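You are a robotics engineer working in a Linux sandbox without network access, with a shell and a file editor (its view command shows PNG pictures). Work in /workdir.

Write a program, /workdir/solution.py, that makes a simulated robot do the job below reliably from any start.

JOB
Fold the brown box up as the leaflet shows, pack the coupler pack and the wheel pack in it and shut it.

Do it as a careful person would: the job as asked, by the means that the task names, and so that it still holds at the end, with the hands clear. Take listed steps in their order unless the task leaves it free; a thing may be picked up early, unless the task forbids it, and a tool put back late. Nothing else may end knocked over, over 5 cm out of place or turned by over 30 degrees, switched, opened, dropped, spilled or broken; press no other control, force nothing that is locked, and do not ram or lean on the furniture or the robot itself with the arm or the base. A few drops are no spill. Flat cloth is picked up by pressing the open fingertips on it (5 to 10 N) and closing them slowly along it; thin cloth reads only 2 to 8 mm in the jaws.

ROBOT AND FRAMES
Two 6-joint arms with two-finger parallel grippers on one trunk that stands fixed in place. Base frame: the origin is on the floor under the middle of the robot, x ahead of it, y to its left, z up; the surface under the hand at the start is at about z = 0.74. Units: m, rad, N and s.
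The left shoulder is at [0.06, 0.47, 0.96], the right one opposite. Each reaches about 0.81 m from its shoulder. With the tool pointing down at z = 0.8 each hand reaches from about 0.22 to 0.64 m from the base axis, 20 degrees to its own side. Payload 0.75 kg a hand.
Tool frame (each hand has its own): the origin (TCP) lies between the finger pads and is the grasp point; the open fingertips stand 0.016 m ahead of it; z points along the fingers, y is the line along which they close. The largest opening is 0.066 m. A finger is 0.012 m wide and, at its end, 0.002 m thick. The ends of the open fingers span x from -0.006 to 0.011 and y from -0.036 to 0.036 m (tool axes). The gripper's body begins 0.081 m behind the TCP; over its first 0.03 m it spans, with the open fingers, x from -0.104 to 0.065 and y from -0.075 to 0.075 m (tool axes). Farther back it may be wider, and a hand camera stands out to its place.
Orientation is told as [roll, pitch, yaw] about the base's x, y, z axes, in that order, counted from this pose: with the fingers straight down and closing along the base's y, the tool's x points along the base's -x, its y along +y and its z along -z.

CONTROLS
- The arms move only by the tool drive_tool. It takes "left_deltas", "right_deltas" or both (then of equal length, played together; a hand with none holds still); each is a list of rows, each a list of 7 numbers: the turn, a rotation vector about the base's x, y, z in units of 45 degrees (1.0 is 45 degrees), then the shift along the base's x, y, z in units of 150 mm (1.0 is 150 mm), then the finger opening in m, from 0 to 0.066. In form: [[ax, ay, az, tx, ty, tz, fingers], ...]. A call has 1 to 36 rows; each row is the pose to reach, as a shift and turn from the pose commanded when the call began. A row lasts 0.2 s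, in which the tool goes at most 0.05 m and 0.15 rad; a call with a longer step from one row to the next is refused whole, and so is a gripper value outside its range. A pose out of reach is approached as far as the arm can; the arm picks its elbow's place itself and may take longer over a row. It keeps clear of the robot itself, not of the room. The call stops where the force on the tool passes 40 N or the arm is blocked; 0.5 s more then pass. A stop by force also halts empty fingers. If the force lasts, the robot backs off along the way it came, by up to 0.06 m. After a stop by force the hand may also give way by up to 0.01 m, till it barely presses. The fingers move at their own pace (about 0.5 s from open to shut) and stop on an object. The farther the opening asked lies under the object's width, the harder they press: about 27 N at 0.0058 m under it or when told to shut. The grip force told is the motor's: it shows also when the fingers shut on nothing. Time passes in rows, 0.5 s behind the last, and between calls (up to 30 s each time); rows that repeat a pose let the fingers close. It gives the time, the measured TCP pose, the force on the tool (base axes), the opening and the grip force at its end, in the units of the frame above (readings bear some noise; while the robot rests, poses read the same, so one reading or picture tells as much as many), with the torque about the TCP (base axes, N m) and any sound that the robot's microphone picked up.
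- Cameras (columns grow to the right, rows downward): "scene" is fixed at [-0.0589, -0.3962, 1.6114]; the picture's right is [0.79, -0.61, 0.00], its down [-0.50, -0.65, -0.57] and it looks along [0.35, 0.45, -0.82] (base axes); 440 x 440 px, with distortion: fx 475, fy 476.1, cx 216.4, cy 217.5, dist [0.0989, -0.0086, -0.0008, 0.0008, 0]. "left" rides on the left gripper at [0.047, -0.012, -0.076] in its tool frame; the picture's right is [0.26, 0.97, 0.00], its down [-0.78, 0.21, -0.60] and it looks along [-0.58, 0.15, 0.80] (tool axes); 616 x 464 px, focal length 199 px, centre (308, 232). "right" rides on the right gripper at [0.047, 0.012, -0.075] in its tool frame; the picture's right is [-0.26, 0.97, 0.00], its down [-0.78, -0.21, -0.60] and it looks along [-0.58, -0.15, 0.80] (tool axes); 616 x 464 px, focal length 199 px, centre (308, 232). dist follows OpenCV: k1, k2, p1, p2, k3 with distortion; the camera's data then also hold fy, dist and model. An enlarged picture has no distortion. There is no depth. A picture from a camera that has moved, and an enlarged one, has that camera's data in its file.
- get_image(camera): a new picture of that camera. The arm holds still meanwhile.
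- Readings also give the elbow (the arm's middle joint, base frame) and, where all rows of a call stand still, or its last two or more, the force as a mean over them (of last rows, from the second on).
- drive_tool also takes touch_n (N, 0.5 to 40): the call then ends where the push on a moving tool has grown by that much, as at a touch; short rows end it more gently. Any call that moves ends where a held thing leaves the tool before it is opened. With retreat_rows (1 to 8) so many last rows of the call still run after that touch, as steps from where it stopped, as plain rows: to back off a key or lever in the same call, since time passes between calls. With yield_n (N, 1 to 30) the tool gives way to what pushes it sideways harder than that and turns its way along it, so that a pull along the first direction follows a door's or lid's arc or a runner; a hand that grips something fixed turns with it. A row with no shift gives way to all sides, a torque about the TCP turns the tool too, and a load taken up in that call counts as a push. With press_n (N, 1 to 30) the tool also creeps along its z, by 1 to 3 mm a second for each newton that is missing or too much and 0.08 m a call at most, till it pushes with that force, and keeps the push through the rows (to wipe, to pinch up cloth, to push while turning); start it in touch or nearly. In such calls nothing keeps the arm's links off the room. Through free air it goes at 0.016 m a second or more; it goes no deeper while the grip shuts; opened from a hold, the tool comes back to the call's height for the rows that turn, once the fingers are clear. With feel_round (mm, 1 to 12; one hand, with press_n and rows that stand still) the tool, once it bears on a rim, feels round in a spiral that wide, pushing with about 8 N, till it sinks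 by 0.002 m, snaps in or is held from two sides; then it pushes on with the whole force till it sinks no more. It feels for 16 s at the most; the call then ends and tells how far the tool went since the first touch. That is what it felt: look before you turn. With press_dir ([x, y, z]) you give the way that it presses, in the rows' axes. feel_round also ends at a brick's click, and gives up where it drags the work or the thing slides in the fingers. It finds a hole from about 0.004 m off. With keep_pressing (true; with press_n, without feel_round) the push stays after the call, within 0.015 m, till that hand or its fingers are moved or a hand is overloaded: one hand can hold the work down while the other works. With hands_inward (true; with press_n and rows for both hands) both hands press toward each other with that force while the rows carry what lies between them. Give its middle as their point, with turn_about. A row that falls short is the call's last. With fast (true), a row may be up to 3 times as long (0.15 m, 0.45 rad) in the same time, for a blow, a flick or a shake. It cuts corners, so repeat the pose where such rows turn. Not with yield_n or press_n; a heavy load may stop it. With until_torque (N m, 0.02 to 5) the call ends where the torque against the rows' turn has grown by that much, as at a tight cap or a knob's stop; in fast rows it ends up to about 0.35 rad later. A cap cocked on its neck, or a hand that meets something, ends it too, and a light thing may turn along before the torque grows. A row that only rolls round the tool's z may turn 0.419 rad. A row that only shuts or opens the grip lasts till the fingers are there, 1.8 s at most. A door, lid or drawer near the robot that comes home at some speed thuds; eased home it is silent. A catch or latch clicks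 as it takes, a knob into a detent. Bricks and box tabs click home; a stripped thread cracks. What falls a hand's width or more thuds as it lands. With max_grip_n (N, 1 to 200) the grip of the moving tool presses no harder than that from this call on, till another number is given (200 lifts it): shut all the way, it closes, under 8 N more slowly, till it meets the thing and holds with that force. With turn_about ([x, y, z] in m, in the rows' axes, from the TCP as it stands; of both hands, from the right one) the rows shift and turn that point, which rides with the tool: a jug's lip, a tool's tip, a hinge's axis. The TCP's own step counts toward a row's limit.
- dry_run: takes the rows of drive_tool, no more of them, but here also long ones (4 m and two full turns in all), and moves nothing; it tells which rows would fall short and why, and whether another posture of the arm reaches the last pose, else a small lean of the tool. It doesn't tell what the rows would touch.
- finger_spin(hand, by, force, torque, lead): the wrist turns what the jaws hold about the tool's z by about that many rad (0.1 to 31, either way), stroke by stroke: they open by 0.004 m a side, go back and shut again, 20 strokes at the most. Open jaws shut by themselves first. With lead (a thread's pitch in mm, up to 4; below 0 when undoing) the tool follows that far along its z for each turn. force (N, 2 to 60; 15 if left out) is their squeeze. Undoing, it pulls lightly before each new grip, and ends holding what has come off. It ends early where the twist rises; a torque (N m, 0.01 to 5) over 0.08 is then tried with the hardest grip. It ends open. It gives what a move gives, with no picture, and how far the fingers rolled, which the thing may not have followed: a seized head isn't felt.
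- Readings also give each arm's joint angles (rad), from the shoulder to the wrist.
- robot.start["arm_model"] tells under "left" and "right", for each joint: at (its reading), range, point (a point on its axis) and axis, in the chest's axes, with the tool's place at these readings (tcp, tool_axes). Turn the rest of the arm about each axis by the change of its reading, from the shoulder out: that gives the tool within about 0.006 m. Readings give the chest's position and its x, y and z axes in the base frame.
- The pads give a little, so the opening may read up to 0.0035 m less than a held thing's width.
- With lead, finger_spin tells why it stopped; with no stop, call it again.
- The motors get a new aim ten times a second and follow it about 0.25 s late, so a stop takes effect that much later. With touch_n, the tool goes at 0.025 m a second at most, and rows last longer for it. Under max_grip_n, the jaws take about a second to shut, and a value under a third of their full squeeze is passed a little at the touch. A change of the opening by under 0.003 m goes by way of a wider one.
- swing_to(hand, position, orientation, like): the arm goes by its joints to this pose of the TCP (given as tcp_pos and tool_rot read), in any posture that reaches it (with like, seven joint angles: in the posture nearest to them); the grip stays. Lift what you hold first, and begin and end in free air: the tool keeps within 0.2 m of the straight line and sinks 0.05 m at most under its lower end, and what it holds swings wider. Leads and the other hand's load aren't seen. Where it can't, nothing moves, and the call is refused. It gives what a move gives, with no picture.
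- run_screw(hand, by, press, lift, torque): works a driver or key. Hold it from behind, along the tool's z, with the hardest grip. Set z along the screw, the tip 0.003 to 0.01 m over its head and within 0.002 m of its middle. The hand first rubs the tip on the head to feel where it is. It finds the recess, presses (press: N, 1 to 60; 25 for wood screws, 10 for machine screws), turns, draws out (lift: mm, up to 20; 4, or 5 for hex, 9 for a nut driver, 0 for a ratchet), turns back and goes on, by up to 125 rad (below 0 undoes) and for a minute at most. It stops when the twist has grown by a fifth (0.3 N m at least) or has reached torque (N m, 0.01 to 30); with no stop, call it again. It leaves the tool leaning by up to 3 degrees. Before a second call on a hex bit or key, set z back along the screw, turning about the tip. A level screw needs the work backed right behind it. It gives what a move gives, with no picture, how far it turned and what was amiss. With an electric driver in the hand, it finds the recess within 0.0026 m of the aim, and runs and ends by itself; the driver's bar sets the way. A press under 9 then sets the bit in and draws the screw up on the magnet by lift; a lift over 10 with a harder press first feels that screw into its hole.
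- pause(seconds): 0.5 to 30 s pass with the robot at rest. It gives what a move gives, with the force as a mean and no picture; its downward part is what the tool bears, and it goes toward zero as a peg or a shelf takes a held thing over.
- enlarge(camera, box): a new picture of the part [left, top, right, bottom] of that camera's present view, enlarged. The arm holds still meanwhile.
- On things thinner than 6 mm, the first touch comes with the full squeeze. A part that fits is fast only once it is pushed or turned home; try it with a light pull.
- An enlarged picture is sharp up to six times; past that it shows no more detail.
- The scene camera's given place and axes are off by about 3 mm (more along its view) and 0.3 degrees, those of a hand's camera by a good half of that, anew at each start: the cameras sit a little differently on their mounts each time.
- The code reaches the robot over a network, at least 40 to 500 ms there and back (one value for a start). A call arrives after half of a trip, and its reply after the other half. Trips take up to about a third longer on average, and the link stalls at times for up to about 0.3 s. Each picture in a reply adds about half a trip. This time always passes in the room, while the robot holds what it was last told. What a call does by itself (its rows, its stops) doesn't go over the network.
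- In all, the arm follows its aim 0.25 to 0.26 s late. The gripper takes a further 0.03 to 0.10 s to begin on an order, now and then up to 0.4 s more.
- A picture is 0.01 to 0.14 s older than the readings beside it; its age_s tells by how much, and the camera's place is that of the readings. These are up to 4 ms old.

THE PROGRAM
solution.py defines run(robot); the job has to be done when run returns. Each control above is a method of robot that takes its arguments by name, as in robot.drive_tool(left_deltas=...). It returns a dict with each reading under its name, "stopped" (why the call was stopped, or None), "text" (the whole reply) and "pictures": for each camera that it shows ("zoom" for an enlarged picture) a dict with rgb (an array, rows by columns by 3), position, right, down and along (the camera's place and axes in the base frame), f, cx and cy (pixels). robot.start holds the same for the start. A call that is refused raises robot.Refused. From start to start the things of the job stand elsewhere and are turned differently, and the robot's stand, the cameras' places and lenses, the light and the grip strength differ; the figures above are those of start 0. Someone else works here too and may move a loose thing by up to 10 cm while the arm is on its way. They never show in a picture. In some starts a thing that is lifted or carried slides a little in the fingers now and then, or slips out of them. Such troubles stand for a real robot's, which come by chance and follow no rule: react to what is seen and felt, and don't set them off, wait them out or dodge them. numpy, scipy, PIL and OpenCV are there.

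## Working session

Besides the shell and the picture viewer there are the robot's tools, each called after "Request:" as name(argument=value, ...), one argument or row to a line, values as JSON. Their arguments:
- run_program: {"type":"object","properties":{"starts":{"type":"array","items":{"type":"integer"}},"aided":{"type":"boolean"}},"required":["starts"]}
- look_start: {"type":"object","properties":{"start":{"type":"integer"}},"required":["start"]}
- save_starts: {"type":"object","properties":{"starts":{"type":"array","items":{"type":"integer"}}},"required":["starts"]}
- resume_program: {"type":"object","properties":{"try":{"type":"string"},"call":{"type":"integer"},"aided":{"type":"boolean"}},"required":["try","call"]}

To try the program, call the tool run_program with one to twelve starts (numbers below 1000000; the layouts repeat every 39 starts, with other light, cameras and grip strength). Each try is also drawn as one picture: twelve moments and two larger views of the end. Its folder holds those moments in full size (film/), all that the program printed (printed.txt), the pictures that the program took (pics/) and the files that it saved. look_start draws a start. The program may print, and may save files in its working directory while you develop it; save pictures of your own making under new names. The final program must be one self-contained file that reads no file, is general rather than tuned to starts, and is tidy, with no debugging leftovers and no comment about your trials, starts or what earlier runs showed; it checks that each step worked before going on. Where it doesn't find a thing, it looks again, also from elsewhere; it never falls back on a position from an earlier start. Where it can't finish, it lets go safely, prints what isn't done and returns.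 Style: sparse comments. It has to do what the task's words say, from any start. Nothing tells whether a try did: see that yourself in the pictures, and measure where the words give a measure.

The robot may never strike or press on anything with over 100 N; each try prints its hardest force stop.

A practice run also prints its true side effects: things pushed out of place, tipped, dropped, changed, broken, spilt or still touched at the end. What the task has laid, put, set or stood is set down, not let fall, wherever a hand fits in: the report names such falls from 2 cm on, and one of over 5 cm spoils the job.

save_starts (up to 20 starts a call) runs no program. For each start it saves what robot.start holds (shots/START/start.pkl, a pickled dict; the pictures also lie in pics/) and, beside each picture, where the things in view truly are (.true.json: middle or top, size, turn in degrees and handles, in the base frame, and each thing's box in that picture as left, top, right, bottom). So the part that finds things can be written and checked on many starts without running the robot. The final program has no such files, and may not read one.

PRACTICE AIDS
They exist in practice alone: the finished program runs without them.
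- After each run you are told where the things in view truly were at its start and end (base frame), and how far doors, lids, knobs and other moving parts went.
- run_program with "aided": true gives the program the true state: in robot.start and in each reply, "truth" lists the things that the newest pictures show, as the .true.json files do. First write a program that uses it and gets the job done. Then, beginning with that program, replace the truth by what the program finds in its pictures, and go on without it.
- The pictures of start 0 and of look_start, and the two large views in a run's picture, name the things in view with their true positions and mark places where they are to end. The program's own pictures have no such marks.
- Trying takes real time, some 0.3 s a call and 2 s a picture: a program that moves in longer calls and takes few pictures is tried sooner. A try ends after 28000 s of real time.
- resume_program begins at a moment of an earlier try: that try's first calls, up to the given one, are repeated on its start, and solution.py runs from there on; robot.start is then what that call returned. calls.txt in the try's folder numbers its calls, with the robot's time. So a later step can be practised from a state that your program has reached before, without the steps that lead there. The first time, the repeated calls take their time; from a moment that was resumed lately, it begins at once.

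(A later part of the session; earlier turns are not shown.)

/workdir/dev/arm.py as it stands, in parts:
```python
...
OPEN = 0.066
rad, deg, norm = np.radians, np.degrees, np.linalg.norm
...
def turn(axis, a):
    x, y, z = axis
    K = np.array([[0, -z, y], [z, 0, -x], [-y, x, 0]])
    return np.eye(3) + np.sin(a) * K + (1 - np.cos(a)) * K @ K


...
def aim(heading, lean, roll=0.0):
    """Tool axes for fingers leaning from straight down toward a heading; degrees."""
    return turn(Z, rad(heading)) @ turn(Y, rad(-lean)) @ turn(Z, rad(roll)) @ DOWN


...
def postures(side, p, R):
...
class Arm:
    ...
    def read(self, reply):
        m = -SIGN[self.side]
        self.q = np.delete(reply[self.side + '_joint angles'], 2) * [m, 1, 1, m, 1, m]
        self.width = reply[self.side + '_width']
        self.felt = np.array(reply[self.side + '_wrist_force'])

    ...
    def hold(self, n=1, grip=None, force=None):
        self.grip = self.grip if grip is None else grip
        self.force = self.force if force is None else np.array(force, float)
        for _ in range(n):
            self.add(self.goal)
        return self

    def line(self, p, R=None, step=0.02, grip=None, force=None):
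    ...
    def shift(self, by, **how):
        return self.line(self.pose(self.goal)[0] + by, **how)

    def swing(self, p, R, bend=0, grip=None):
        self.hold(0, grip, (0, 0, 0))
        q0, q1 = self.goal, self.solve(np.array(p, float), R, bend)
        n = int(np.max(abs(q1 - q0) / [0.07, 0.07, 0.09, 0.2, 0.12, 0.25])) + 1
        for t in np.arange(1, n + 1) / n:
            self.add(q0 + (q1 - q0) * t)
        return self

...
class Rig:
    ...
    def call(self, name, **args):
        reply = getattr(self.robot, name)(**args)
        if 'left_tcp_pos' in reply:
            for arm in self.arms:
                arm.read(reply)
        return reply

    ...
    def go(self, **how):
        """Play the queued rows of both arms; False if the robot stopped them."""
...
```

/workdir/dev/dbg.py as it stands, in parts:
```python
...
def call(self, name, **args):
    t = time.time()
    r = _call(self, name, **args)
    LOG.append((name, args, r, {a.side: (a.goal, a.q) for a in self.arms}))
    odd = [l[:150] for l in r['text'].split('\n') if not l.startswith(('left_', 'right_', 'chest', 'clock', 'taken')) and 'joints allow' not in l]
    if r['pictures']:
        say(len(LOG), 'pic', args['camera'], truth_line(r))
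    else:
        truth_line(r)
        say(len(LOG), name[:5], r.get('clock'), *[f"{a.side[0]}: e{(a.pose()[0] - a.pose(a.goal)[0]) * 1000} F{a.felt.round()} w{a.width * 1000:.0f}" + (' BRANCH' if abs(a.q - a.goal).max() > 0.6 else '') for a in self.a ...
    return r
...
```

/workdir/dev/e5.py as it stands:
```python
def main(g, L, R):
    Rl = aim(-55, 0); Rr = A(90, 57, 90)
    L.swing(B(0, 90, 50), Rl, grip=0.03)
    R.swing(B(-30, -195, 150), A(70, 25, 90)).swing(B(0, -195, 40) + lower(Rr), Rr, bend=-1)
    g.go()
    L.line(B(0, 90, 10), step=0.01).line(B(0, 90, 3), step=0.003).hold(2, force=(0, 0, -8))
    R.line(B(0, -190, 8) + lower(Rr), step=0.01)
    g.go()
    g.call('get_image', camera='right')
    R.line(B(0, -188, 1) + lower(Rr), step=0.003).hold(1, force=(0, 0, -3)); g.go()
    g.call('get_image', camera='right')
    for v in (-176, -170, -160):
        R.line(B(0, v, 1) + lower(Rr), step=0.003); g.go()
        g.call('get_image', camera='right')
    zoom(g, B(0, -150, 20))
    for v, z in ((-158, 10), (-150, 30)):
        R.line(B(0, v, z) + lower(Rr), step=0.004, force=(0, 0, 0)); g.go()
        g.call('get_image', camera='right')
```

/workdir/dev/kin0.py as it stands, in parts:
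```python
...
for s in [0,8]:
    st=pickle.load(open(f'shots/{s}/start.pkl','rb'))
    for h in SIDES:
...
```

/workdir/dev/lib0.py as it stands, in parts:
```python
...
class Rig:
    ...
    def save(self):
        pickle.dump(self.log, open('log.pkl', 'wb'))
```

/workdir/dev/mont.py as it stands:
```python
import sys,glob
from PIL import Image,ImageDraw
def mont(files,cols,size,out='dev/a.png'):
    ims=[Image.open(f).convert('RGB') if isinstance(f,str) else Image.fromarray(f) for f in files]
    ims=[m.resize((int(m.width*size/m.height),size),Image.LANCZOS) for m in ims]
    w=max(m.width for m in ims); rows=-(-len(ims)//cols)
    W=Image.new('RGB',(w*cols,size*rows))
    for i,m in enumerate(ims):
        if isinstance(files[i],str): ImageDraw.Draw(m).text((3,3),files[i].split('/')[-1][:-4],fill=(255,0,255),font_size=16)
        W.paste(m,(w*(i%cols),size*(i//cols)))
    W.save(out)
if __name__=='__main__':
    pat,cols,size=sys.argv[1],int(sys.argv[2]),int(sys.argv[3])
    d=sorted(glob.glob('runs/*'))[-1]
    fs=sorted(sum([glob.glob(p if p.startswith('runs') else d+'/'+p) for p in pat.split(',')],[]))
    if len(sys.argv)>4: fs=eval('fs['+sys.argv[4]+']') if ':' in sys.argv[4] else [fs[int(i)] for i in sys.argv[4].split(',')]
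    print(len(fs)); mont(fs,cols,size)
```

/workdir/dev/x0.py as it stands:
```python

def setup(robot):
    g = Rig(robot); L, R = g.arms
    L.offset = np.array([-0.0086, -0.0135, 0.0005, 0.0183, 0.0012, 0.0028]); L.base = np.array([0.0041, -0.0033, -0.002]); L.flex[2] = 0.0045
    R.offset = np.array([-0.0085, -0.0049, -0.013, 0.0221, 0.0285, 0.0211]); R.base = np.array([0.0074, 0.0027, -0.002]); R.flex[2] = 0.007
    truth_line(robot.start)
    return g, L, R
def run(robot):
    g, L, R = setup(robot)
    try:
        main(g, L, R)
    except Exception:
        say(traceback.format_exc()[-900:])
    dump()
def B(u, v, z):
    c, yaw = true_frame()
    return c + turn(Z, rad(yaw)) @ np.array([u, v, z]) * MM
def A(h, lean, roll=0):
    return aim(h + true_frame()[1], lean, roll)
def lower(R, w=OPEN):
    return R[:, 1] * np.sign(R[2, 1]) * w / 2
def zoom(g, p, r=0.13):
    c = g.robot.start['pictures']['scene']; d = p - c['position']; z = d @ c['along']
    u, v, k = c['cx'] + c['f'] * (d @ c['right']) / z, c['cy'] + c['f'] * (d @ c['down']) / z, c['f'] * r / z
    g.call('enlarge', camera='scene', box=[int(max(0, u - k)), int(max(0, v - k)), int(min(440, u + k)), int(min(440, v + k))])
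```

Request:
run_program(
  starts=[1],
  aided=true,
)

```text
start 1: the program ran to its end; ended at 17 s after 16 calls; force stops 0; side effects: spares box back is still touched; picture: runs/008_start1/film.png
truly, at the start (base frame, m): brown box middle [0.357, -0.009, 0.741], turned -8.0 degrees; coupler pack middle [0.313, 0.369, 0.748], turned 94.0 degrees; brown box inside top [0.357, -0.008, 0.743], turned -8.0 degrees; wheel pack middle [0.481, -0.398, 0.748], turned 45.0 degrees; brown box inner wall middle [0.337, -0.16, 0.741], turned to -0.0 degrees (shut 90.0, open 0.0); brown box right front ear middle [0.465, -0.12, 0.741], turned to -0.0 degrees (shut 90.0, open 0.0); brown box wall top middle [0.34, -0.132, 0.741], turned to -0.0 degrees (shut 90.0, open 0.0); brown box front wall middle [0.344, -0.103, 0.741], turned to -0.0 degrees (shut 90.0, open 0.0); brown box back wall middle [0.37, 0.084, 0.741], turned to -0.0 degrees (shut 90.0, open 0.0); brown box lid middle [0.382, 0.173, 0.741], turned to -0.0 degrees (shut 90.0, open 0.0); brown box right side middle [0.478, -0.026, 0.741], turned to 0.0 degrees (shut 90.0, open 0.0); brown box left back ear middle [0.249, 0.1, 0.741], turned to 0.0 degrees (shut 90.0, open 0.0); brown box left lid wing middle [0.272, 0.191, 0.741], turned to 0.0 degrees (shut 90.0, open 0.0); brown box left front ear middle [0.223, -0.087, 0.741], turned to -0.0 degrees (shut 90.0, open 0.0); brown box lid flap middle [0.393, 0.257, 0.741], turned to 0.0 degrees (shut 90.0, open 0.0); brown box left side middle [0.236, 0.007, 0.741], turned to 0.0 degrees (shut 90.0, open 0.0)
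truly, at the end (base frame, m): brown box middle [0.357, -0.009, 0.741], turned -8.0 degrees; coupler pack middle [0.313, 0.369, 0.748], turned 94.0 degrees; brown box inside top [0.357, -0.008, 0.743], turned -8.0 degrees; wheel pack middle [0.481, -0.398, 0.748], turned 45.0 degrees; brown box back wall middle [0.37, 0.084, 0.741], turned to -0.0 degrees (shut 90.0, open 0.0); brown box wall top middle [0.34, -0.132, 0.742], turned to -0.0 degrees (shut 90.0, open 0.0); brown box inner wall middle [0.337, -0.16, 0.742], turned to -0.0 degrees (shut 90.0, open 0.0); brown box front wall middle [0.344, -0.103, 0.742], turned to -0.0 degrees (shut 90.0, open 0.0); brown box lid middle [0.382, 0.173, 0.742], turned to 0.1 degrees (shut 90.0, open 0.0); brown box right back ear middle [0.49, 0.068, 0.741], turned to 0.0 degrees (shut 90.0, open 0.0); brown box left back ear middle [0.249, 0.1, 0.741], turned to 0.0 degrees (shut 90.0, open 0.0); brown box left front ear middle [0.223, -0.087, 0.742], turned to -0.0 degrees (shut 90.0, open 0.0); brown box right lid wing middle [0.492, 0.161, 0.742], turned to 0.0 degrees (shut 90.0, open 0.0); brown box right side middle [0.478, -0.026, 0.741], turned to 0.0 degrees (shut 90.0, open 0.0); brown box left lid wing middle [0.272, 0.191, 0.742], turned to 0.0 degrees (shut 90.0, open 0.0); brown box left side middle [0.236, 0.007, 0.742], turned to 0.0 degrees (shut 90.0, open 0.0)
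truly, parts that move: brown box inner wall turns from 90 (shut) to 0 (open) degrees: -0 at the start, -0 to -0 on the way, -0 at the end; brown box right front ear turns from 90 (shut) to 0 (open) degrees: -0 at the start, -0 to -0 on the way, -0 at the end; brown box wall top turns from 90 (shut) to 0 (open) degrees: -0 at the start, -0 to -0 on the way, -0 at the end; brown box front wall turns from 90 (shut) to 0 (open) degrees: -0 at the start, -0 to -0 on the way, -0 at the end; brown box back wall turns from 90 (shut) to 0 (open) degrees: -0 at the start, -0 to -0 on the way, -0 at the end; brown box lid turns from 90 (shut) to 0 (open) degrees: -0 at the start, -0 to 0.1 on the way, 0.1 at the end; brown box right side turns from 90 (shut) to 0 (open) degrees: 0 at the start, 0 to 0 on the way, 0 at the end; brown box left back ear turns from 90 (shut) to 0 (open) degrees: 0 at the start, 0 to 0 on the way, 0 at the end
```

```bash
cd /workdir; cat $(ls -d runs/* | tail -1)/notes.txt; python3 dev/mont.py 'pics/0*[1-9]_*.png,pics/0[1-9]0_*.png' 4 330
```

```text
1 drive 5.9 l: e[ 0.6  0.4 -4. ] F[ 1. -1.  2.] w30 r: e[ 56.8 -35.7  51.7] F[-1.  2.  4.] w66 BRANCH right hand out of reach, approached as far as the arm can: row 26 (row 26: the arm can't take that pose from this posture; short by 0.004 m and 0.017 
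2 drive 8.7 l: e[ 0.6 -0.1  0. ] F[ 4. -5. 10.] w30 r: e[ 9.5 -5.9 13.2] F[ 0. -1.  3.] w66 right hand out of reach, approached as far as the arm can: row 10 (row 10: the arm would meet the robot's body; short by 0.007 m and 0.0 rad)
3 pic right box [0.357, -0.009, 0.741] -8.0 t0 
4 drive 9.8 r: e[ 9.  -8.1 19.7] F[-1. -2.  4.] w66 right hand out of reach, approached as far as the arm can: row 2 (row 2: the arm would meet the robot's body; short by 0.004 m and 0.0 rad)
5 pic right box [0.357, -0.009, 0.741] -8.0 t0 
6 drive 10.9 r: e[  5.2 -19.6  17.3] F[-2. -5.  4.] w66 right hand out of reach, approached as far as the arm can: row 2 (row 2: the arm would meet the robot's body; short by 0.005 m and 0.0 rad)
7 pic right box [0.357, -0.009, 0.741] -8.0 t0 
8 drive 11.9 r: e[  5.8 -20.3  17.3] F[-2. -5.  3.] w66 right hand out of reach, approached as far as the arm can: row 2 (row 2: the arm would meet the robot's body; short by 0.003 m and 0.0 rad)
9 pic right box [0.357, -0.009, 0.741] -8.0 t0 
10 drive 13.0 r: e[  4.3 -26.7  17.3] F[-2. -6.  4.] w66 right hand out of reach, approached as far as the arm can: row 2 (row 2: the arm would meet the robot's body; short by 0.006 m and 0.0 rad)
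11 pic right box [0.357, -0.009, 0.741] -8.0 t0 
12 pic scene box [0.357, -0.009, 0.741] -8.0 t0 
13 drive 14.8 r: e[  6.  -12.1   9.5] F[-2. -5.  4.] w66 right hand out of reach, approached as far as the arm can: row 5 (row 5: the arm would meet the robot's body; short by 0.006 m and 0.0 rad)
14 pic right box [0.357, -0.009, 0.741] -8.0 t0 
15 drive 16.7 r: e[4.1 5.8 3.4] F[ 0.  1. -5.] w66
16 pic right box [0.357, -0.009, 0.741] -8.0 t0 
8
```

View /workdir/dev/a.png

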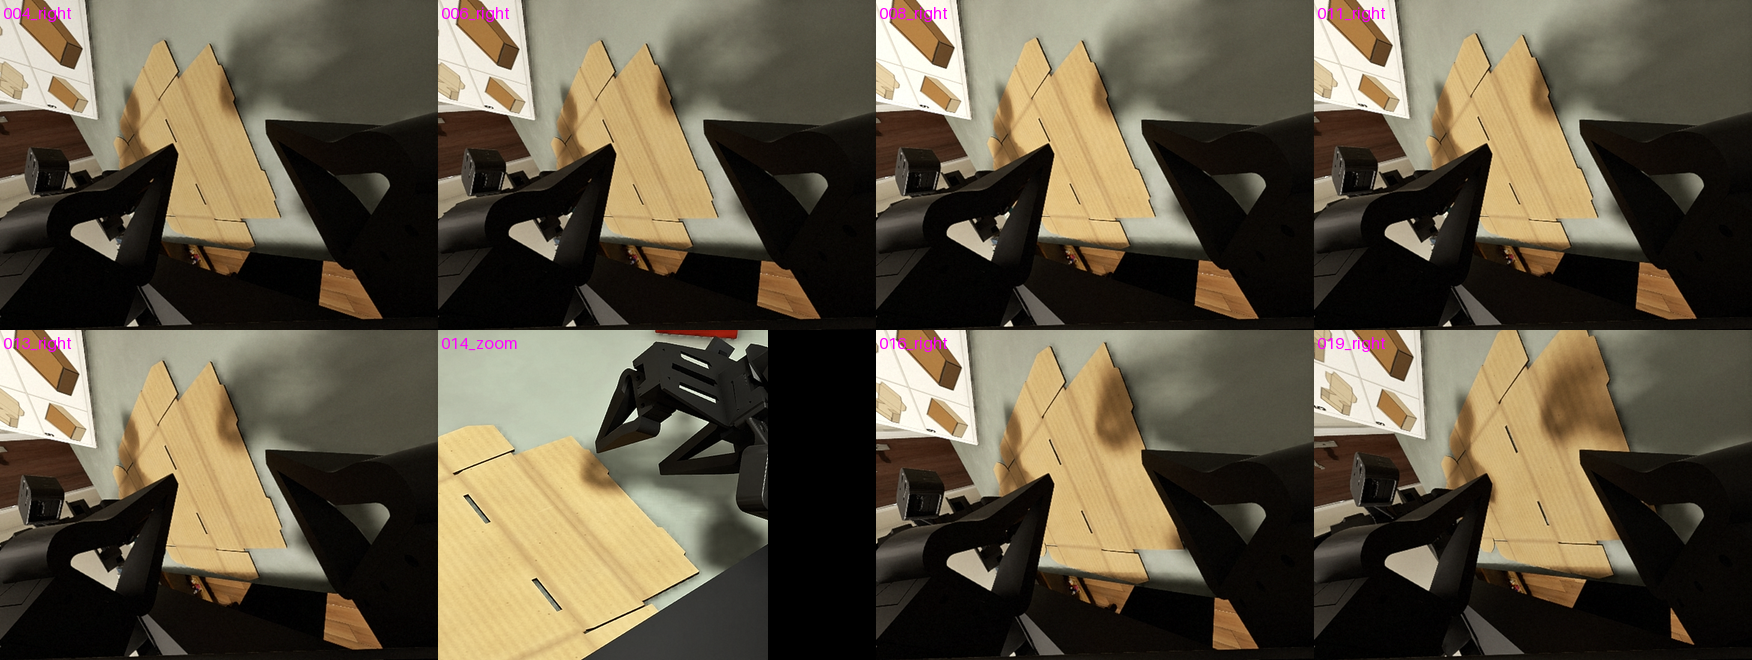

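```bash
cd /workdir && cat > dev/top.py <<'E'
import pickle,numpy as np,cv2,json
from PIL import Image
def proj(c,P):
    D=P-c['position'];z=D@c['along'];x=D@c['right']/z;y=D@c['down']/z
    if 'dist' in c:
        k1,k2,p1,p2,k3=c['dist'];r=x*x+y*y;s=1+k1*r+k2*r*r
        x,y=x*s+2*p1*x*y+p2*(r+2*x*x),y*s+p1*(r+2*y*y)+2*p2*x*y
    return (c['f']*x+c['cx']-.5).astype('f4'),(c.get('fy',c['f'])*y+c['cy']-.5).astype('f4')
C=[pickle.load(open(f'shots/{s}/start.pkl','rb'))['pictures']['scene'] for s in range(39)]
print({c.get('model') for c in C},[int(c['f']) for c in C])
xs=np.arange(0.12,0.26,0.002);zs=np.arange(0.78,0.88,0.002)
S=0
for c in C:
    Xg,Zg=np.meshgrid(xs,zs);g=c['rgb'].mean(2).astype('f4')
    for y in np.arange(-0.2,0.2,0.02):
        v=cv2.remap(g,*proj(c,np.dstack([Xg,Xg*0+y,Zg])),cv2.INTER_LINEAR);S=S+np.clip(np.diff(v,axis=1),0,None)**2
i,j=np.unravel_index(S.argmax(),S.shape);print('platform edge',xs[j]+.001,zs[i])
ims=[]
for s,c in enumerate(C):
    Yg,Xg=np.meshgrid(np.arange(0.7,-0.6,-0.005),np.arange(0.85,0.0,-0.005))
    o=cv2.remap(c['rgb'],*proj(c,np.dstack([Xg,Yg,Xg*0+.741])),cv2.INTER_LINEAR)
    o[10::20,::4]=(0,255,255);o[::4,140]=(0,255,255)
    cv2.putText(o,str(s),(3,165),0,0.5,(255,0,255),2);ims.append(o)
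ims+=[ims[0]*0]*3
Image.fromarray(np.vstack([np.hstack(ims[i*7:i*7+7]) for i in range(6)])).save('dev/a.png')
E
python3 dev/top.py
```

```text
{'radial'} [475, 420, 587, 557, 488, 434, 440, 381, 476, 587, 447, 564, 478, 448, 461, 392, 431, 406, 436, 431, 587, 417, 587, 527, 587, 587, 587, 454, 374, 587, 515, 587, 512, 518, 430, 587, 446, 462, 587]
platform edge 0.16700000000000004 0.8500000000000001
```

View /workdir/dev/a.png

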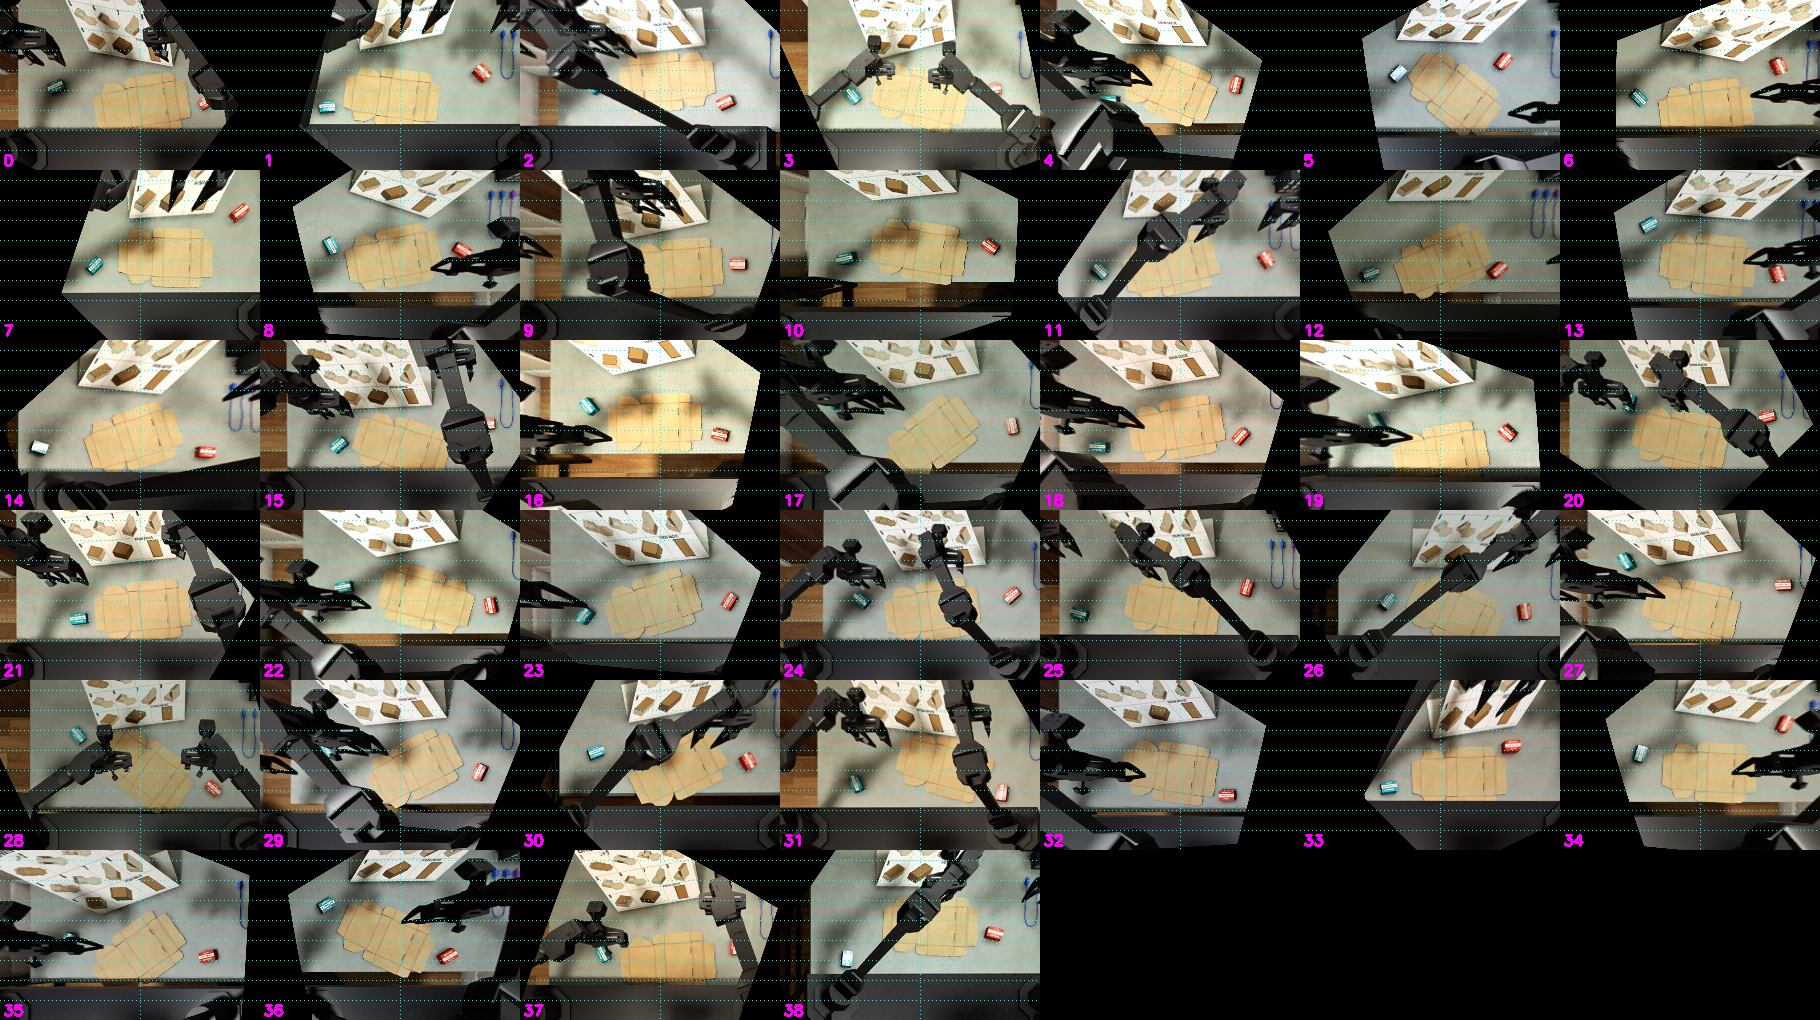

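```bash
cd /workdir && python3 - <<'E'
exec(open('dev/arm.py').read())
np.set_printoptions(precision=2,suppress=True)
for roll in (-90,90,0):
  R=aim(70,57,roll);print(roll,postures('right',np.array([0.333,-0.19,0.78]),R))
E
sed -i 's/A(90, 57, 90)/A(78, 57, -90)/; s/A(70, 25, 90))/A(70, 10, -90))/; s/, bend=-1)/, bend=1)/' dev/e5.py; cat dev/arm.py dev/dbg.py dev/x0.py dev/e5.py > solution.py
```

```text
-90 [array([ 0.52,  0.54,  2.46,  2.37,  0.89, -1.45]), array([ 0.52,  0.54,  2.46, -0.77, -0.89,  1.69])]
90 [array([0.52, 0.54, 2.46, 2.37, 0.89, 1.69]), array([ 0.52,  0.54,  2.46, -0.77, -0.89, -1.45])]
0 [array([ 0.52,  0.54,  2.46, -0.77, -0.89,  0.12])]
```

```bash
cd /workdir && python3 - <<'E'
s=open('dev/e5.py').read()
s=s.replace("R.swing(B(-30, -195, 150), A(70, 10, -90))","R.swing(B(60, -195, 200), Rr, bend=1)")
open('dev/e5.py','w').write(s)
E
cat dev/arm.py dev/dbg.py dev/x0.py dev/e5.py > solution.py
cat > dev/v.sh <<'E'
#!/bin/bash
# usage: v.sh cols size [slice]
cd /workdir; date; d=$(ls -d runs/* | tail -1); cat $d/notes.txt | tr -s ' ' | cut -c1-260 | tail -${N:-60}
python3 dev/mont.py 'pics/*[1-9]_*.png,pics/*[1-9]0_*.png,pics/[1-9]00_*.png' ${1:-4} ${2:-330} $3
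E
chmod +x dev/v.sh
```

```text
(no output)
```

Request:
run_program(
  starts=[1],
  aided=true,
)

```text
start 1: the program ran to its end; ended at 17 s after 16 calls; force stops 3, the hardest at 48 N; side effects: spares box back is still touched; picture: runs/009_start1/film.png
truly, at the start (base frame, m): brown box middle [0.357, -0.009, 0.741], turned -8.0 degrees; coupler pack middle [0.313, 0.369, 0.748], turned 94.0 degrees; brown box inside top [0.357, -0.008, 0.743], turned -8.0 degrees; wheel pack middle [0.481, -0.398, 0.748], turned 45.0 degrees; brown box inner wall middle [0.337, -0.16, 0.741], turned to -0.0 degrees (shut 90.0, open 0.0); brown box right front ear middle [0.465, -0.12, 0.741], turned to -0.0 degrees (shut 90.0, open 0.0); brown box wall top middle [0.34, -0.132, 0.741], turned to -0.0 degrees (shut 90.0, open 0.0); brown box front wall middle [0.344, -0.103, 0.741], turned to -0.0 degrees (shut 90.0, open 0.0); brown box back wall middle [0.37, 0.084, 0.741], turned to -0.0 degrees (shut 90.0, open 0.0); brown box lid middle [0.382, 0.173, 0.741], turned to -0.0 degrees (shut 90.0, open 0.0); brown box right side middle [0.478, -0.026, 0.741], turned to 0.0 degrees (shut 90.0, open 0.0); brown box left back ear middle [0.249, 0.1, 0.741], turned to 0.0 degrees (shut 90.0, open 0.0); brown box left lid wing middle [0.272, 0.191, 0.741], turned to 0.0 degrees (shut 90.0, open 0.0); brown box left front ear middle [0.223, -0.087, 0.741], turned to -0.0 degrees (shut 90.0, open 0.0); brown box lid flap middle [0.393, 0.257, 0.741], turned to 0.0 degrees (shut 90.0, open 0.0); brown box left side middle [0.236, 0.007, 0.741], turned to 0.0 degrees (shut 90.0, open 0.0)
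truly, at the end (base frame, m): brown box middle [0.357, -0.01, 0.741], turned -8.0 degrees; coupler pack middle [0.313, 0.369, 0.748], turned 94.0 degrees; brown box inside top [0.358, -0.008, 0.743], turned -8.0 degrees; wheel pack middle [0.481, -0.398, 0.748], turned 45.0 degrees; brown box back wall middle [0.37, 0.084, 0.741], turned to -0.0 degrees (shut 90.0, open 0.0); brown box inner wall middle [0.337, -0.161, 0.741], turned to 0.0 degrees (shut 90.0, open 0.0); brown box wall top middle [0.341, -0.132, 0.741], turned to -0.0 degrees (shut 90.0, open 0.0); brown box front wall middle [0.345, -0.104, 0.741], turned to -0.0 degrees (shut 90.0, open 0.0); brown box lid middle [0.382, 0.173, 0.742], turned to 0.1 degrees (shut 90.0, open 0.0); brown box right back ear middle [0.491, 0.067, 0.742], turned to 0.0 degrees (shut 90.0, open 0.0); brown box left back ear middle [0.249, 0.1, 0.742], turned to 0.0 degrees (shut 90.0, open 0.0); brown box right front ear middle [0.466, -0.12, 0.742], turned to -0.0 degrees (shut 90.0, open 0.0); brown box right lid wing middle [0.493, 0.161, 0.742], turned to 0.0 degrees (shut 90.0, open 0.0); brown box right side middle [0.478, -0.026, 0.742], turned to 0.0 degrees (shut 90.0, open 0.0); brown box left lid wing middle [0.272, 0.191, 0.742], turned to 0.0 degrees (shut 90.0, open 0.0); brown box left side middle [0.236, 0.006, 0.742], turned to 0.0 degrees (shut 90.0, open 0.0)
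truly, parts that move: brown box inner wall turns from 90 (shut) to 0 (open) degrees: -0 at the start, -0 to -0 on the way, 0 at the end; brown box right front ear turns from 90 (shut) to 0 (open) degrees: -0 at the start, -0 to -0 on the way, -0 at the end; brown box wall top turns from 90 (shut) to 0 (open) degrees: -0 at the start, -0 to -0 on the way, -0 at the end; brown box front wall turns from 90 (shut) to 0 (open) degrees: -0 at the start, -0 to -0 on the way, -0 at the end; brown box back wall turns from 90 (shut) to 0 (open) degrees: -0 at the start, -0 to -0 on the way, -0 at the end; brown box lid turns from 90 (shut) to 0 (open) degrees: -0 at the start, -0 to 0.1 on the way, 0.1 at the end; brown box right side turns from 90 (shut) to 0 (open) degrees: 0 at the start, 0 to 0 on the way, 0 at the end; brown box left back ear turns from 90 (shut) to 0 (open) degrees: 0 at the start, 0 to 0 on the way, 0 at the end
```

```bash
/workdir/dev/v.sh
```

```text
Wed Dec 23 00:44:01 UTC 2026
1 drive 5.0 l: e[ 0.8 0.1 -3.8] F[-0. 0. 2.] w30 r: e[-0.3 2.1 -1.4] F[2. 0. 5.] w66
2 drive 7.4 l: e[ 1.4 -0.3 0. ] F[-2. 2. 18.] w30 r: e[ 0.1 1.9 -1.8] F[-3. -2. 5.] w66
3 pic right box [0.357, -0.01, 0.741] -8.0 t0 
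4 drive 8.8 r: e[-0.3 1. 1.5] F[-11. -12. 21.] w64
5 pic right box [0.357, -0.01, 0.741] -8.0 t0 
6 drive 10.0 r: e[ -1.2 -10.9 2. ] F[-3. -5. 8.] w65 stops so far: 1, the hardest at 48 N stopped in row 3 (right hand): the force on the tool passed its limit at 48 N (the readings are from after the stop); the commanded pose is now the me
7 pic right box [0.357, -0.01, 0.741] -8.0 t0 
8 drive 11.5 r: e[ -0.1 -14.7 2.2] F[ 2. 3. -1.] w66 stops so far: 2, the hardest at 48 N stopped in row 4 (right hand): the force on the tool passed its limit at 42 N (the readings are from after the stop); the commanded pose is now the me
9 pic right box [0.357, -0.01, 0.741] -8.0 t0 
10 drive 13.5 r: e[ 1.5 -17.9 2.2] F[ 3. 3. -1.] w66 stops so far: 3, the hardest at 48 N stopped in row 7 (right hand): the force on the tool passed its limit at 40 N (the readings are from after the stop); the commanded pose is now the me
11 pic right box [0.357, -0.01, 0.741] -8.0 t0 
12 pic scene box [0.357, -0.01, 0.741] -8.0 t0 
13 drive 15.4 r: e[ 3.6 -0.8 6.8] F[-1. -2. -7.] w66 stops so far: 3, the hardest at 48 N
14 pic right box [0.357, -0.01, 0.741] -8.0 t0 
15 drive 17.3 r: e[ 2.9 -0.4 5. ] F[-1. -2. -8.] w66 stops so far: 3, the hardest at 48 N
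16 pic right box [0.357, -0.01, 0.741] -8.0 t0 
8
```

View /workdir/dev/a.png

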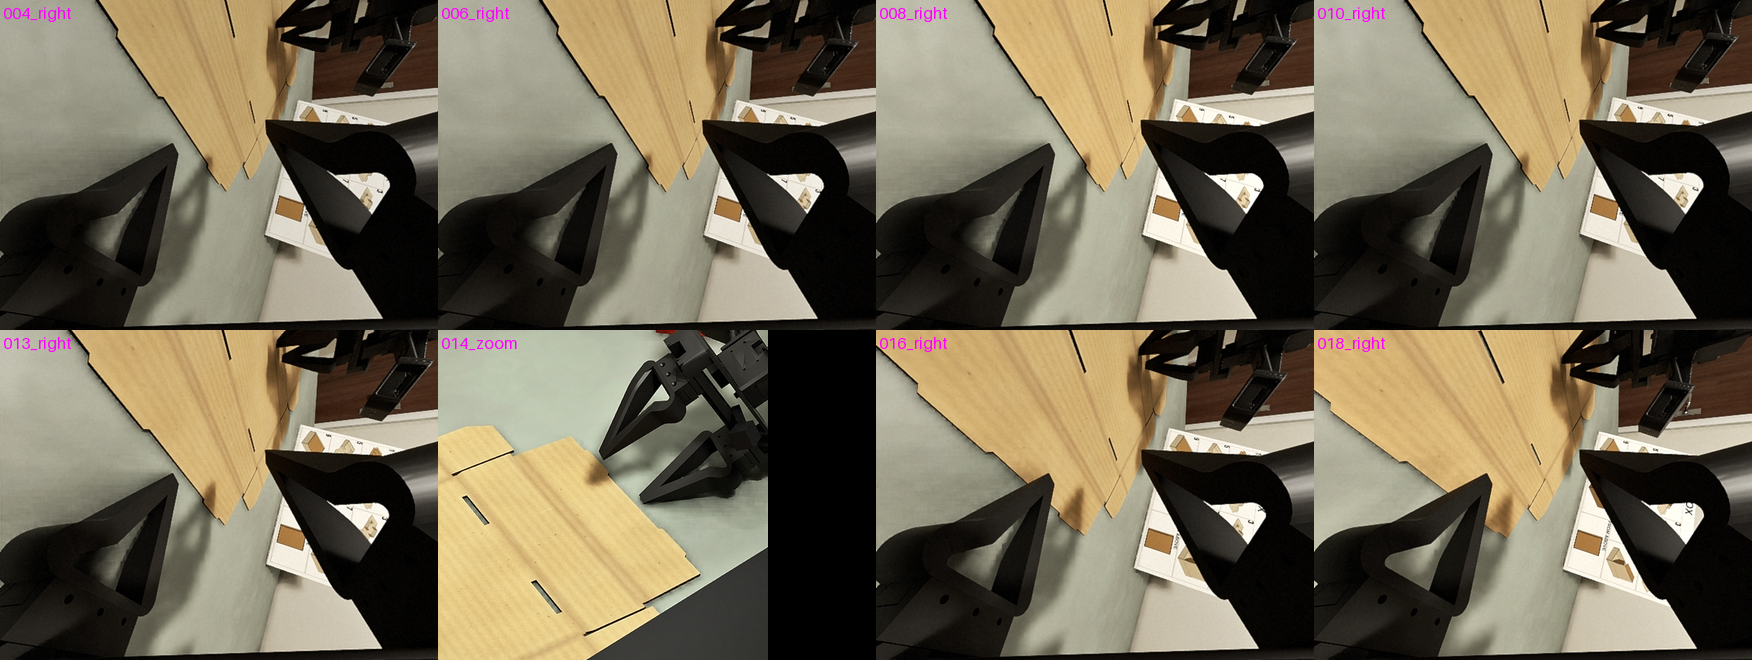

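```bash
cd /workdir && cat > dev/e6.py <<'E'
def main(g, L, R):
    U, V = B(1000, 0, 0) - B(0, 0, 0), B(0, 1000, 0) - B(0, 0, 0)
    def at(inner, tilt, w):
        Rr = turn(V, rad(-tilt)) @ A(90, 8)
        return inner + turn(V, rad(-tilt)) @ U * w / 2, Rr
    L.swing(B(0, 250, 150), aim(-70, 20))
    R.swing(*at(B(86, -10, 50), -1.7, OPEN), bend=1).line(*at(B(86, -10, 12), -1.7, OPEN), step=0.015)
    g.go()
    R.line(*at(B(86, -10, 4.5), -1.7, OPEN), step=0.003).hold(1, force=(0, 0, -5)); g.go()
    g.call('get_image', camera='right')
    p = B(86, -10, 4.5)
    R.hold(2, grip=0.055); g.go()
    g.call('get_image', camera='right')
    p = p + U * 0.0055
    for t in (10, 25, 45):
        for k in (-10, -5, 0): R.line(*at(p, t + k, 0.055))
        g.go()
        g.call('get_image', camera='right')
    zoom(g, B(100, 0, 20))
    R.hold(2, grip=OPEN); g.go()
    g.call('get_image', camera='right')
    R.shift(Z * 0.08, force=(0, 0, 0)); g.go()
    zoom(g, B(100, 0, 20))
E
cat dev/arm.py dev/dbg.py dev/x0.py dev/e6.py > solution.py
```

```text
(no output)
```

Request:
run_program(
  starts=[1],
  aided=true,
)

```text
start 1: the program ran to its end; ended at 13 s after 16 calls; force stops 0; side effects: none; picture: runs/010_start1/film.png
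truly, at the start (base frame, m): brown box middle [0.357, -0.009, 0.741], turned -8.0 degrees; coupler pack middle [0.313, 0.369, 0.748], turned 94.0 degrees; brown box inside top [0.357, -0.008, 0.743], turned -8.0 degrees; wheel pack middle [0.481, -0.398, 0.748], turned 45.0 degrees; brown box inner wall middle [0.337, -0.16, 0.741], turned to -0.0 degrees (shut 90.0, open 0.0); brown box right front ear middle [0.465, -0.12, 0.741], turned to -0.0 degrees (shut 90.0, open 0.0); brown box wall top middle [0.34, -0.132, 0.741], turned to -0.0 degrees (shut 90.0, open 0.0); brown box front wall middle [0.344, -0.103, 0.741], turned to -0.0 degrees (shut 90.0, open 0.0); brown box back wall middle [0.37, 0.084, 0.741], turned to -0.0 degrees (shut 90.0, open 0.0); brown box lid middle [0.382, 0.173, 0.741], turned to -0.0 degrees (shut 90.0, open 0.0); brown box right side middle [0.478, -0.026, 0.741], turned to 0.0 degrees (shut 90.0, open 0.0); brown box left back ear middle [0.249, 0.1, 0.741], turned to 0.0 degrees (shut 90.0, open 0.0); brown box left lid wing middle [0.272, 0.191, 0.741], turned to 0.0 degrees (shut 90.0, open 0.0); brown box left front ear middle [0.223, -0.087, 0.741], turned to -0.0 degrees (shut 90.0, open 0.0); brown box lid flap middle [0.393, 0.257, 0.741], turned to 0.0 degrees (shut 90.0, open 0.0); brown box left side middle [0.236, 0.007, 0.741], turned to 0.0 degrees (shut 90.0, open 0.0)
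truly, at the end (base frame, m): brown box middle [0.356, -0.01, 0.741], turned -8.0 degrees; coupler pack middle [0.313, 0.369, 0.748], turned 94.0 degrees; brown box inside top [0.356, -0.008, 0.743], turned -8.0 degrees; wheel pack middle [0.481, -0.398, 0.748], turned 45.0 degrees; brown box right side middle [0.476, -0.027, 0.742], turned to 0.4 degrees (shut 90.0, open 0.0); brown box right front ear middle [0.463, -0.121, 0.742], turned to 0.1 degrees (shut 90.0, open 0.0); brown box right back ear middle [0.489, 0.066, 0.742], turned to 0.2 degrees (shut 90.0, open 0.0); brown box lid flap middle [0.393, 0.257, 0.742], turned to 0.0 degrees (shut 90.0, open 0.0); brown box front wall middle [0.342, -0.104, 0.742], turned to 0.1 degrees (shut 90.0, open 0.0); brown box lid middle [0.381, 0.172, 0.742], turned to 0.0 degrees (shut 90.0, open 0.0); brown box back wall middle [0.369, 0.084, 0.741], turned to 0.0 degrees (shut 90.0, open 0.0); brown box wall top middle [0.338, -0.132, 0.742], turned to 0.0 degrees (shut 90.0, open 0.0); brown box right lid wing middle [0.492, 0.16, 0.742], turned to 0.0 degrees (shut 90.0, open 0.0); brown box left lid wing middle [0.272, 0.191, 0.742], turned to -0.0 degrees (shut 90.0, open 0.0); brown box inner wall middle [0.334, -0.161, 0.742], turned to 0.0 degrees (shut 90.0, open 0.0); brown box left side middle [0.235, 0.007, 0.741], turned to -0.0 degrees (shut 90.0, open 0.0)
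truly, parts that move: brown box inner wall turns from 90 (shut) to 0 (open) degrees: -0 at the start, -0 to -0 on the way, 0 at the end; brown box right front ear turns from 90 (shut) to 0 (open) degrees: -0 at the start, -0 to 0.1 on the way, 0.1 at the end; brown box wall top turns from 90 (shut) to 0 (open) degrees: -0 at the start, -0 to -0 on the way, 0 at the end; brown box front wall turns from 90 (shut) to 0 (open) degrees: -0 at the start, -0 to 0.2 on the way, 0.1 at the end; brown box back wall turns from 90 (shut) to 0 (open) degrees: -0 at the start, -0 to -0 on the way, 0 at the end; brown box lid turns from 90 (shut) to 0 (open) degrees: -0 at the start, -0 to 0.1 on the way, 0 at the end; brown box right side turns from 90 (shut) to 0 (open) degrees: 0 at the start, 0 to 0.4 on the way, 0.4 at the end; brown box left back ear turns from 90 (shut) to 0 (open) degrees: 0 at the start, 0 to 0 on the way, 0 at the end
```

```bash
/workdir/dev/v.sh
```

```text
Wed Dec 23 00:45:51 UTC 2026
1 drive 3.6 l: e[ 1.4 0.5 -4.2] F[ 8. -4. -3.] w66 r: e[-0.8 1.5 -1.3] F[1. 1. 4.] w66
2 drive 5.0 r: e[-1.3 1.4 -2.6] F[ 6. 4. 13.] w66
3 pic right box [0.357, -0.009, 0.741] -8.0 t0 
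4 drive 6.3 r: e[-0.1 0.9 -1.5] F[-1. -2. 9.] w57
5 pic right box [0.356, -0.009, 0.741] -8.0 t0 
6 drive 7.5 r: e[-1.5 0.5 -1.3] F[10. 10. -2.] w55
7 pic right box [0.356, -0.009, 0.741] -8.0 t0 
8 drive 8.8 r: e[-1.8 -0.4 -1.3] F[ 7. 10. 0.] w55
9 pic right box [0.356, -0.01, 0.741] -8.0 t0 
10 drive 10.3 r: e[-1.9 0.4 -1.1] F[-1. 0. 10.] w54
11 pic right box [0.356, -0.01, 0.741] -8.0 t0 
12 pic scene box [0.356, -0.01, 0.741] -8.0 t0 
13 drive 11.7 r: e[0.4 0.5 2.7] F[ 0. -3. 12.] w64
14 pic right box [0.356, -0.01, 0.741] -8.0 t0 
15 drive 13.3 r: e[-0.7 0.9 0.5] F[ 1. 0. -4.] w66
16 pic scene box [0.356, -0.01, 0.741] -8.0 t0 
8
```

View /workdir/dev/a.png

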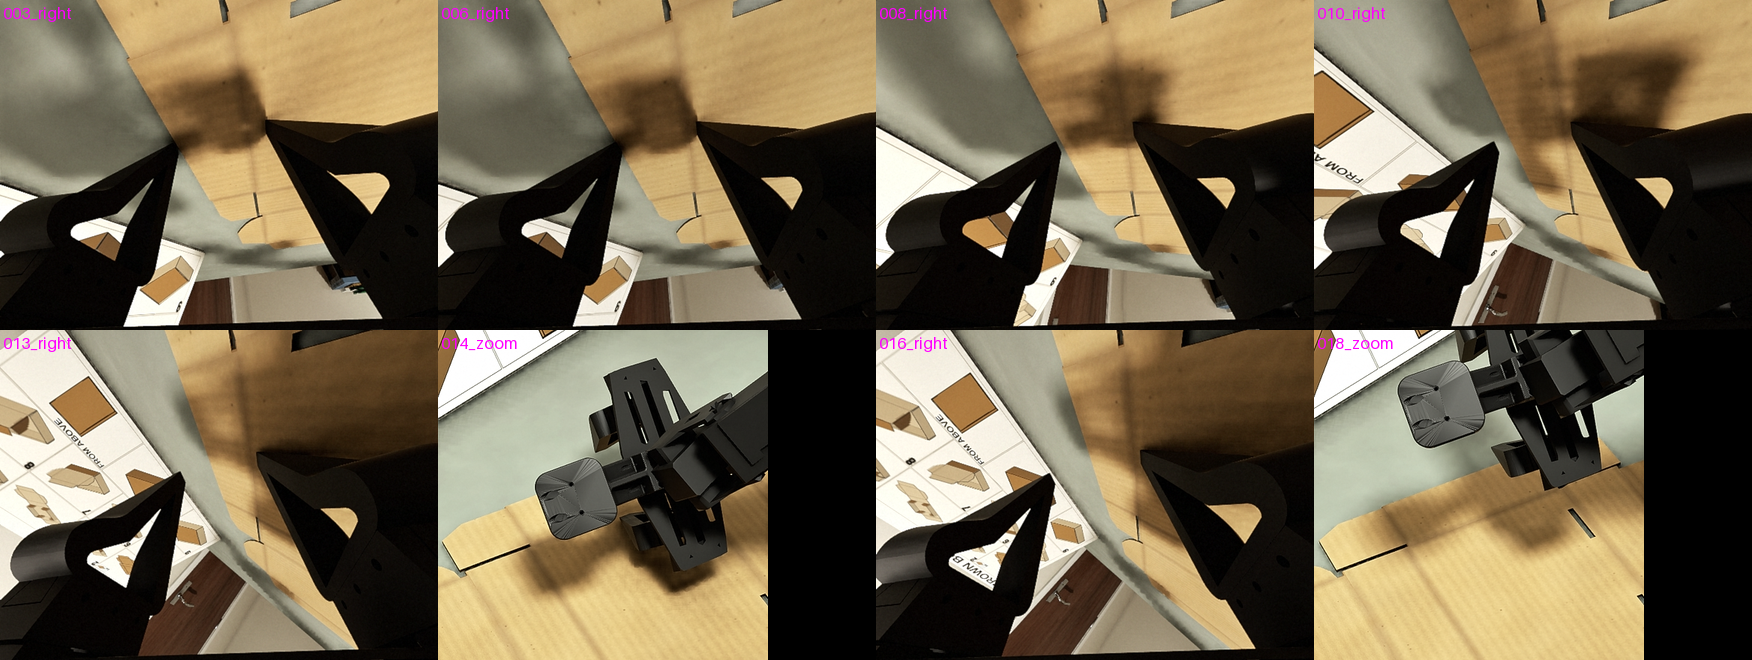

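```bash
cd /workdir && python3 - <<'E'
from PIL import Image
import numpy as np,sys
sys.path.insert(0,'dev')
from mont import mont
mont([(255*(np.array(Image.open(f'runs/010_start1/pics/{n:03d}_right.png'))[90:290,190:430]/255)**.7).astype('u1') for n in (3,6,8)],3,480)
E
```

```text
(no output)
```

View /workdir/dev/a.png

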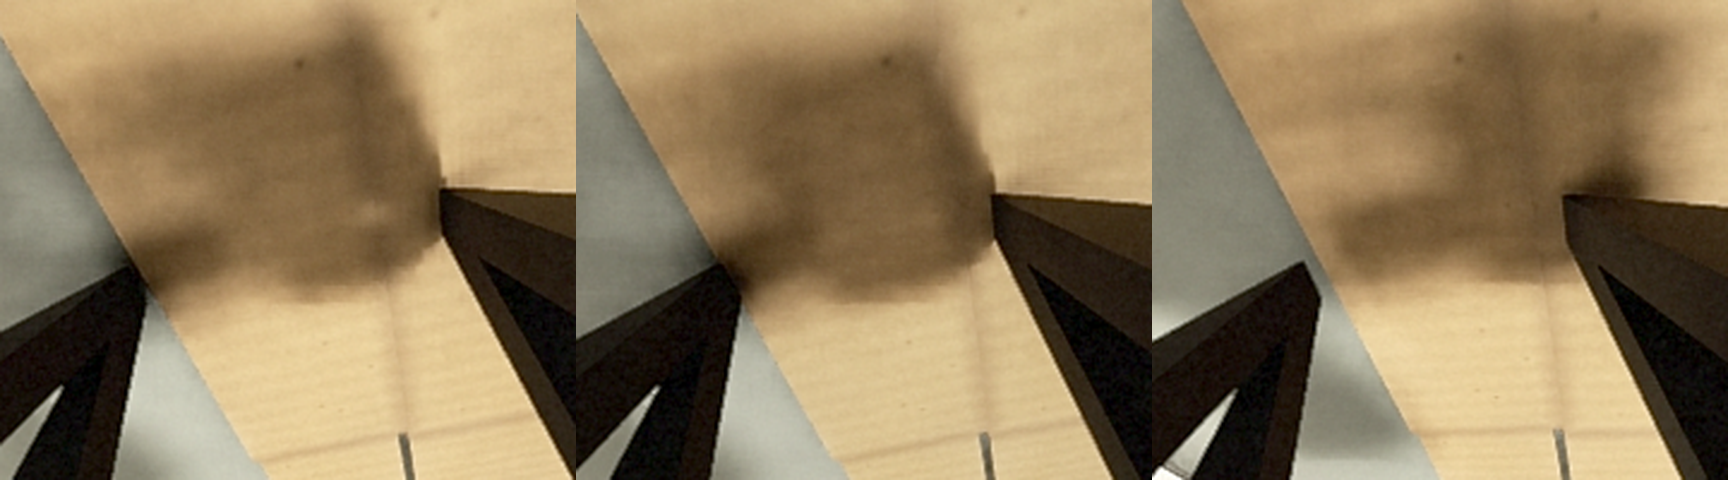

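```bash
cd /workdir && python3 - <<'E'
s=open('dev/dbg.py').read()
s=s.replace('''w{a.width * 1000:.0f}"''','''w{a.width * 1000:.1f}/{r[a.side + '_grasp_force']:.0f}"''').replace("'clock', 'taken')","'clock', 'taken', 'stops so far')")
open('dev/dbg.py','w').write(s)
s=open('dev/e6.py').read()
s=s.replace('4.5','3').replace('-5))','-12))').replace('-1.7','-2.0').replace("for t in (10, 25, 45)","for t in (10, 25, 40)")
open('dev/e6.py','w').write(s)
E
cat dev/arm.py dev/dbg.py dev/x0.py dev/e6.py > solution.py
```

```text
(no output)
```

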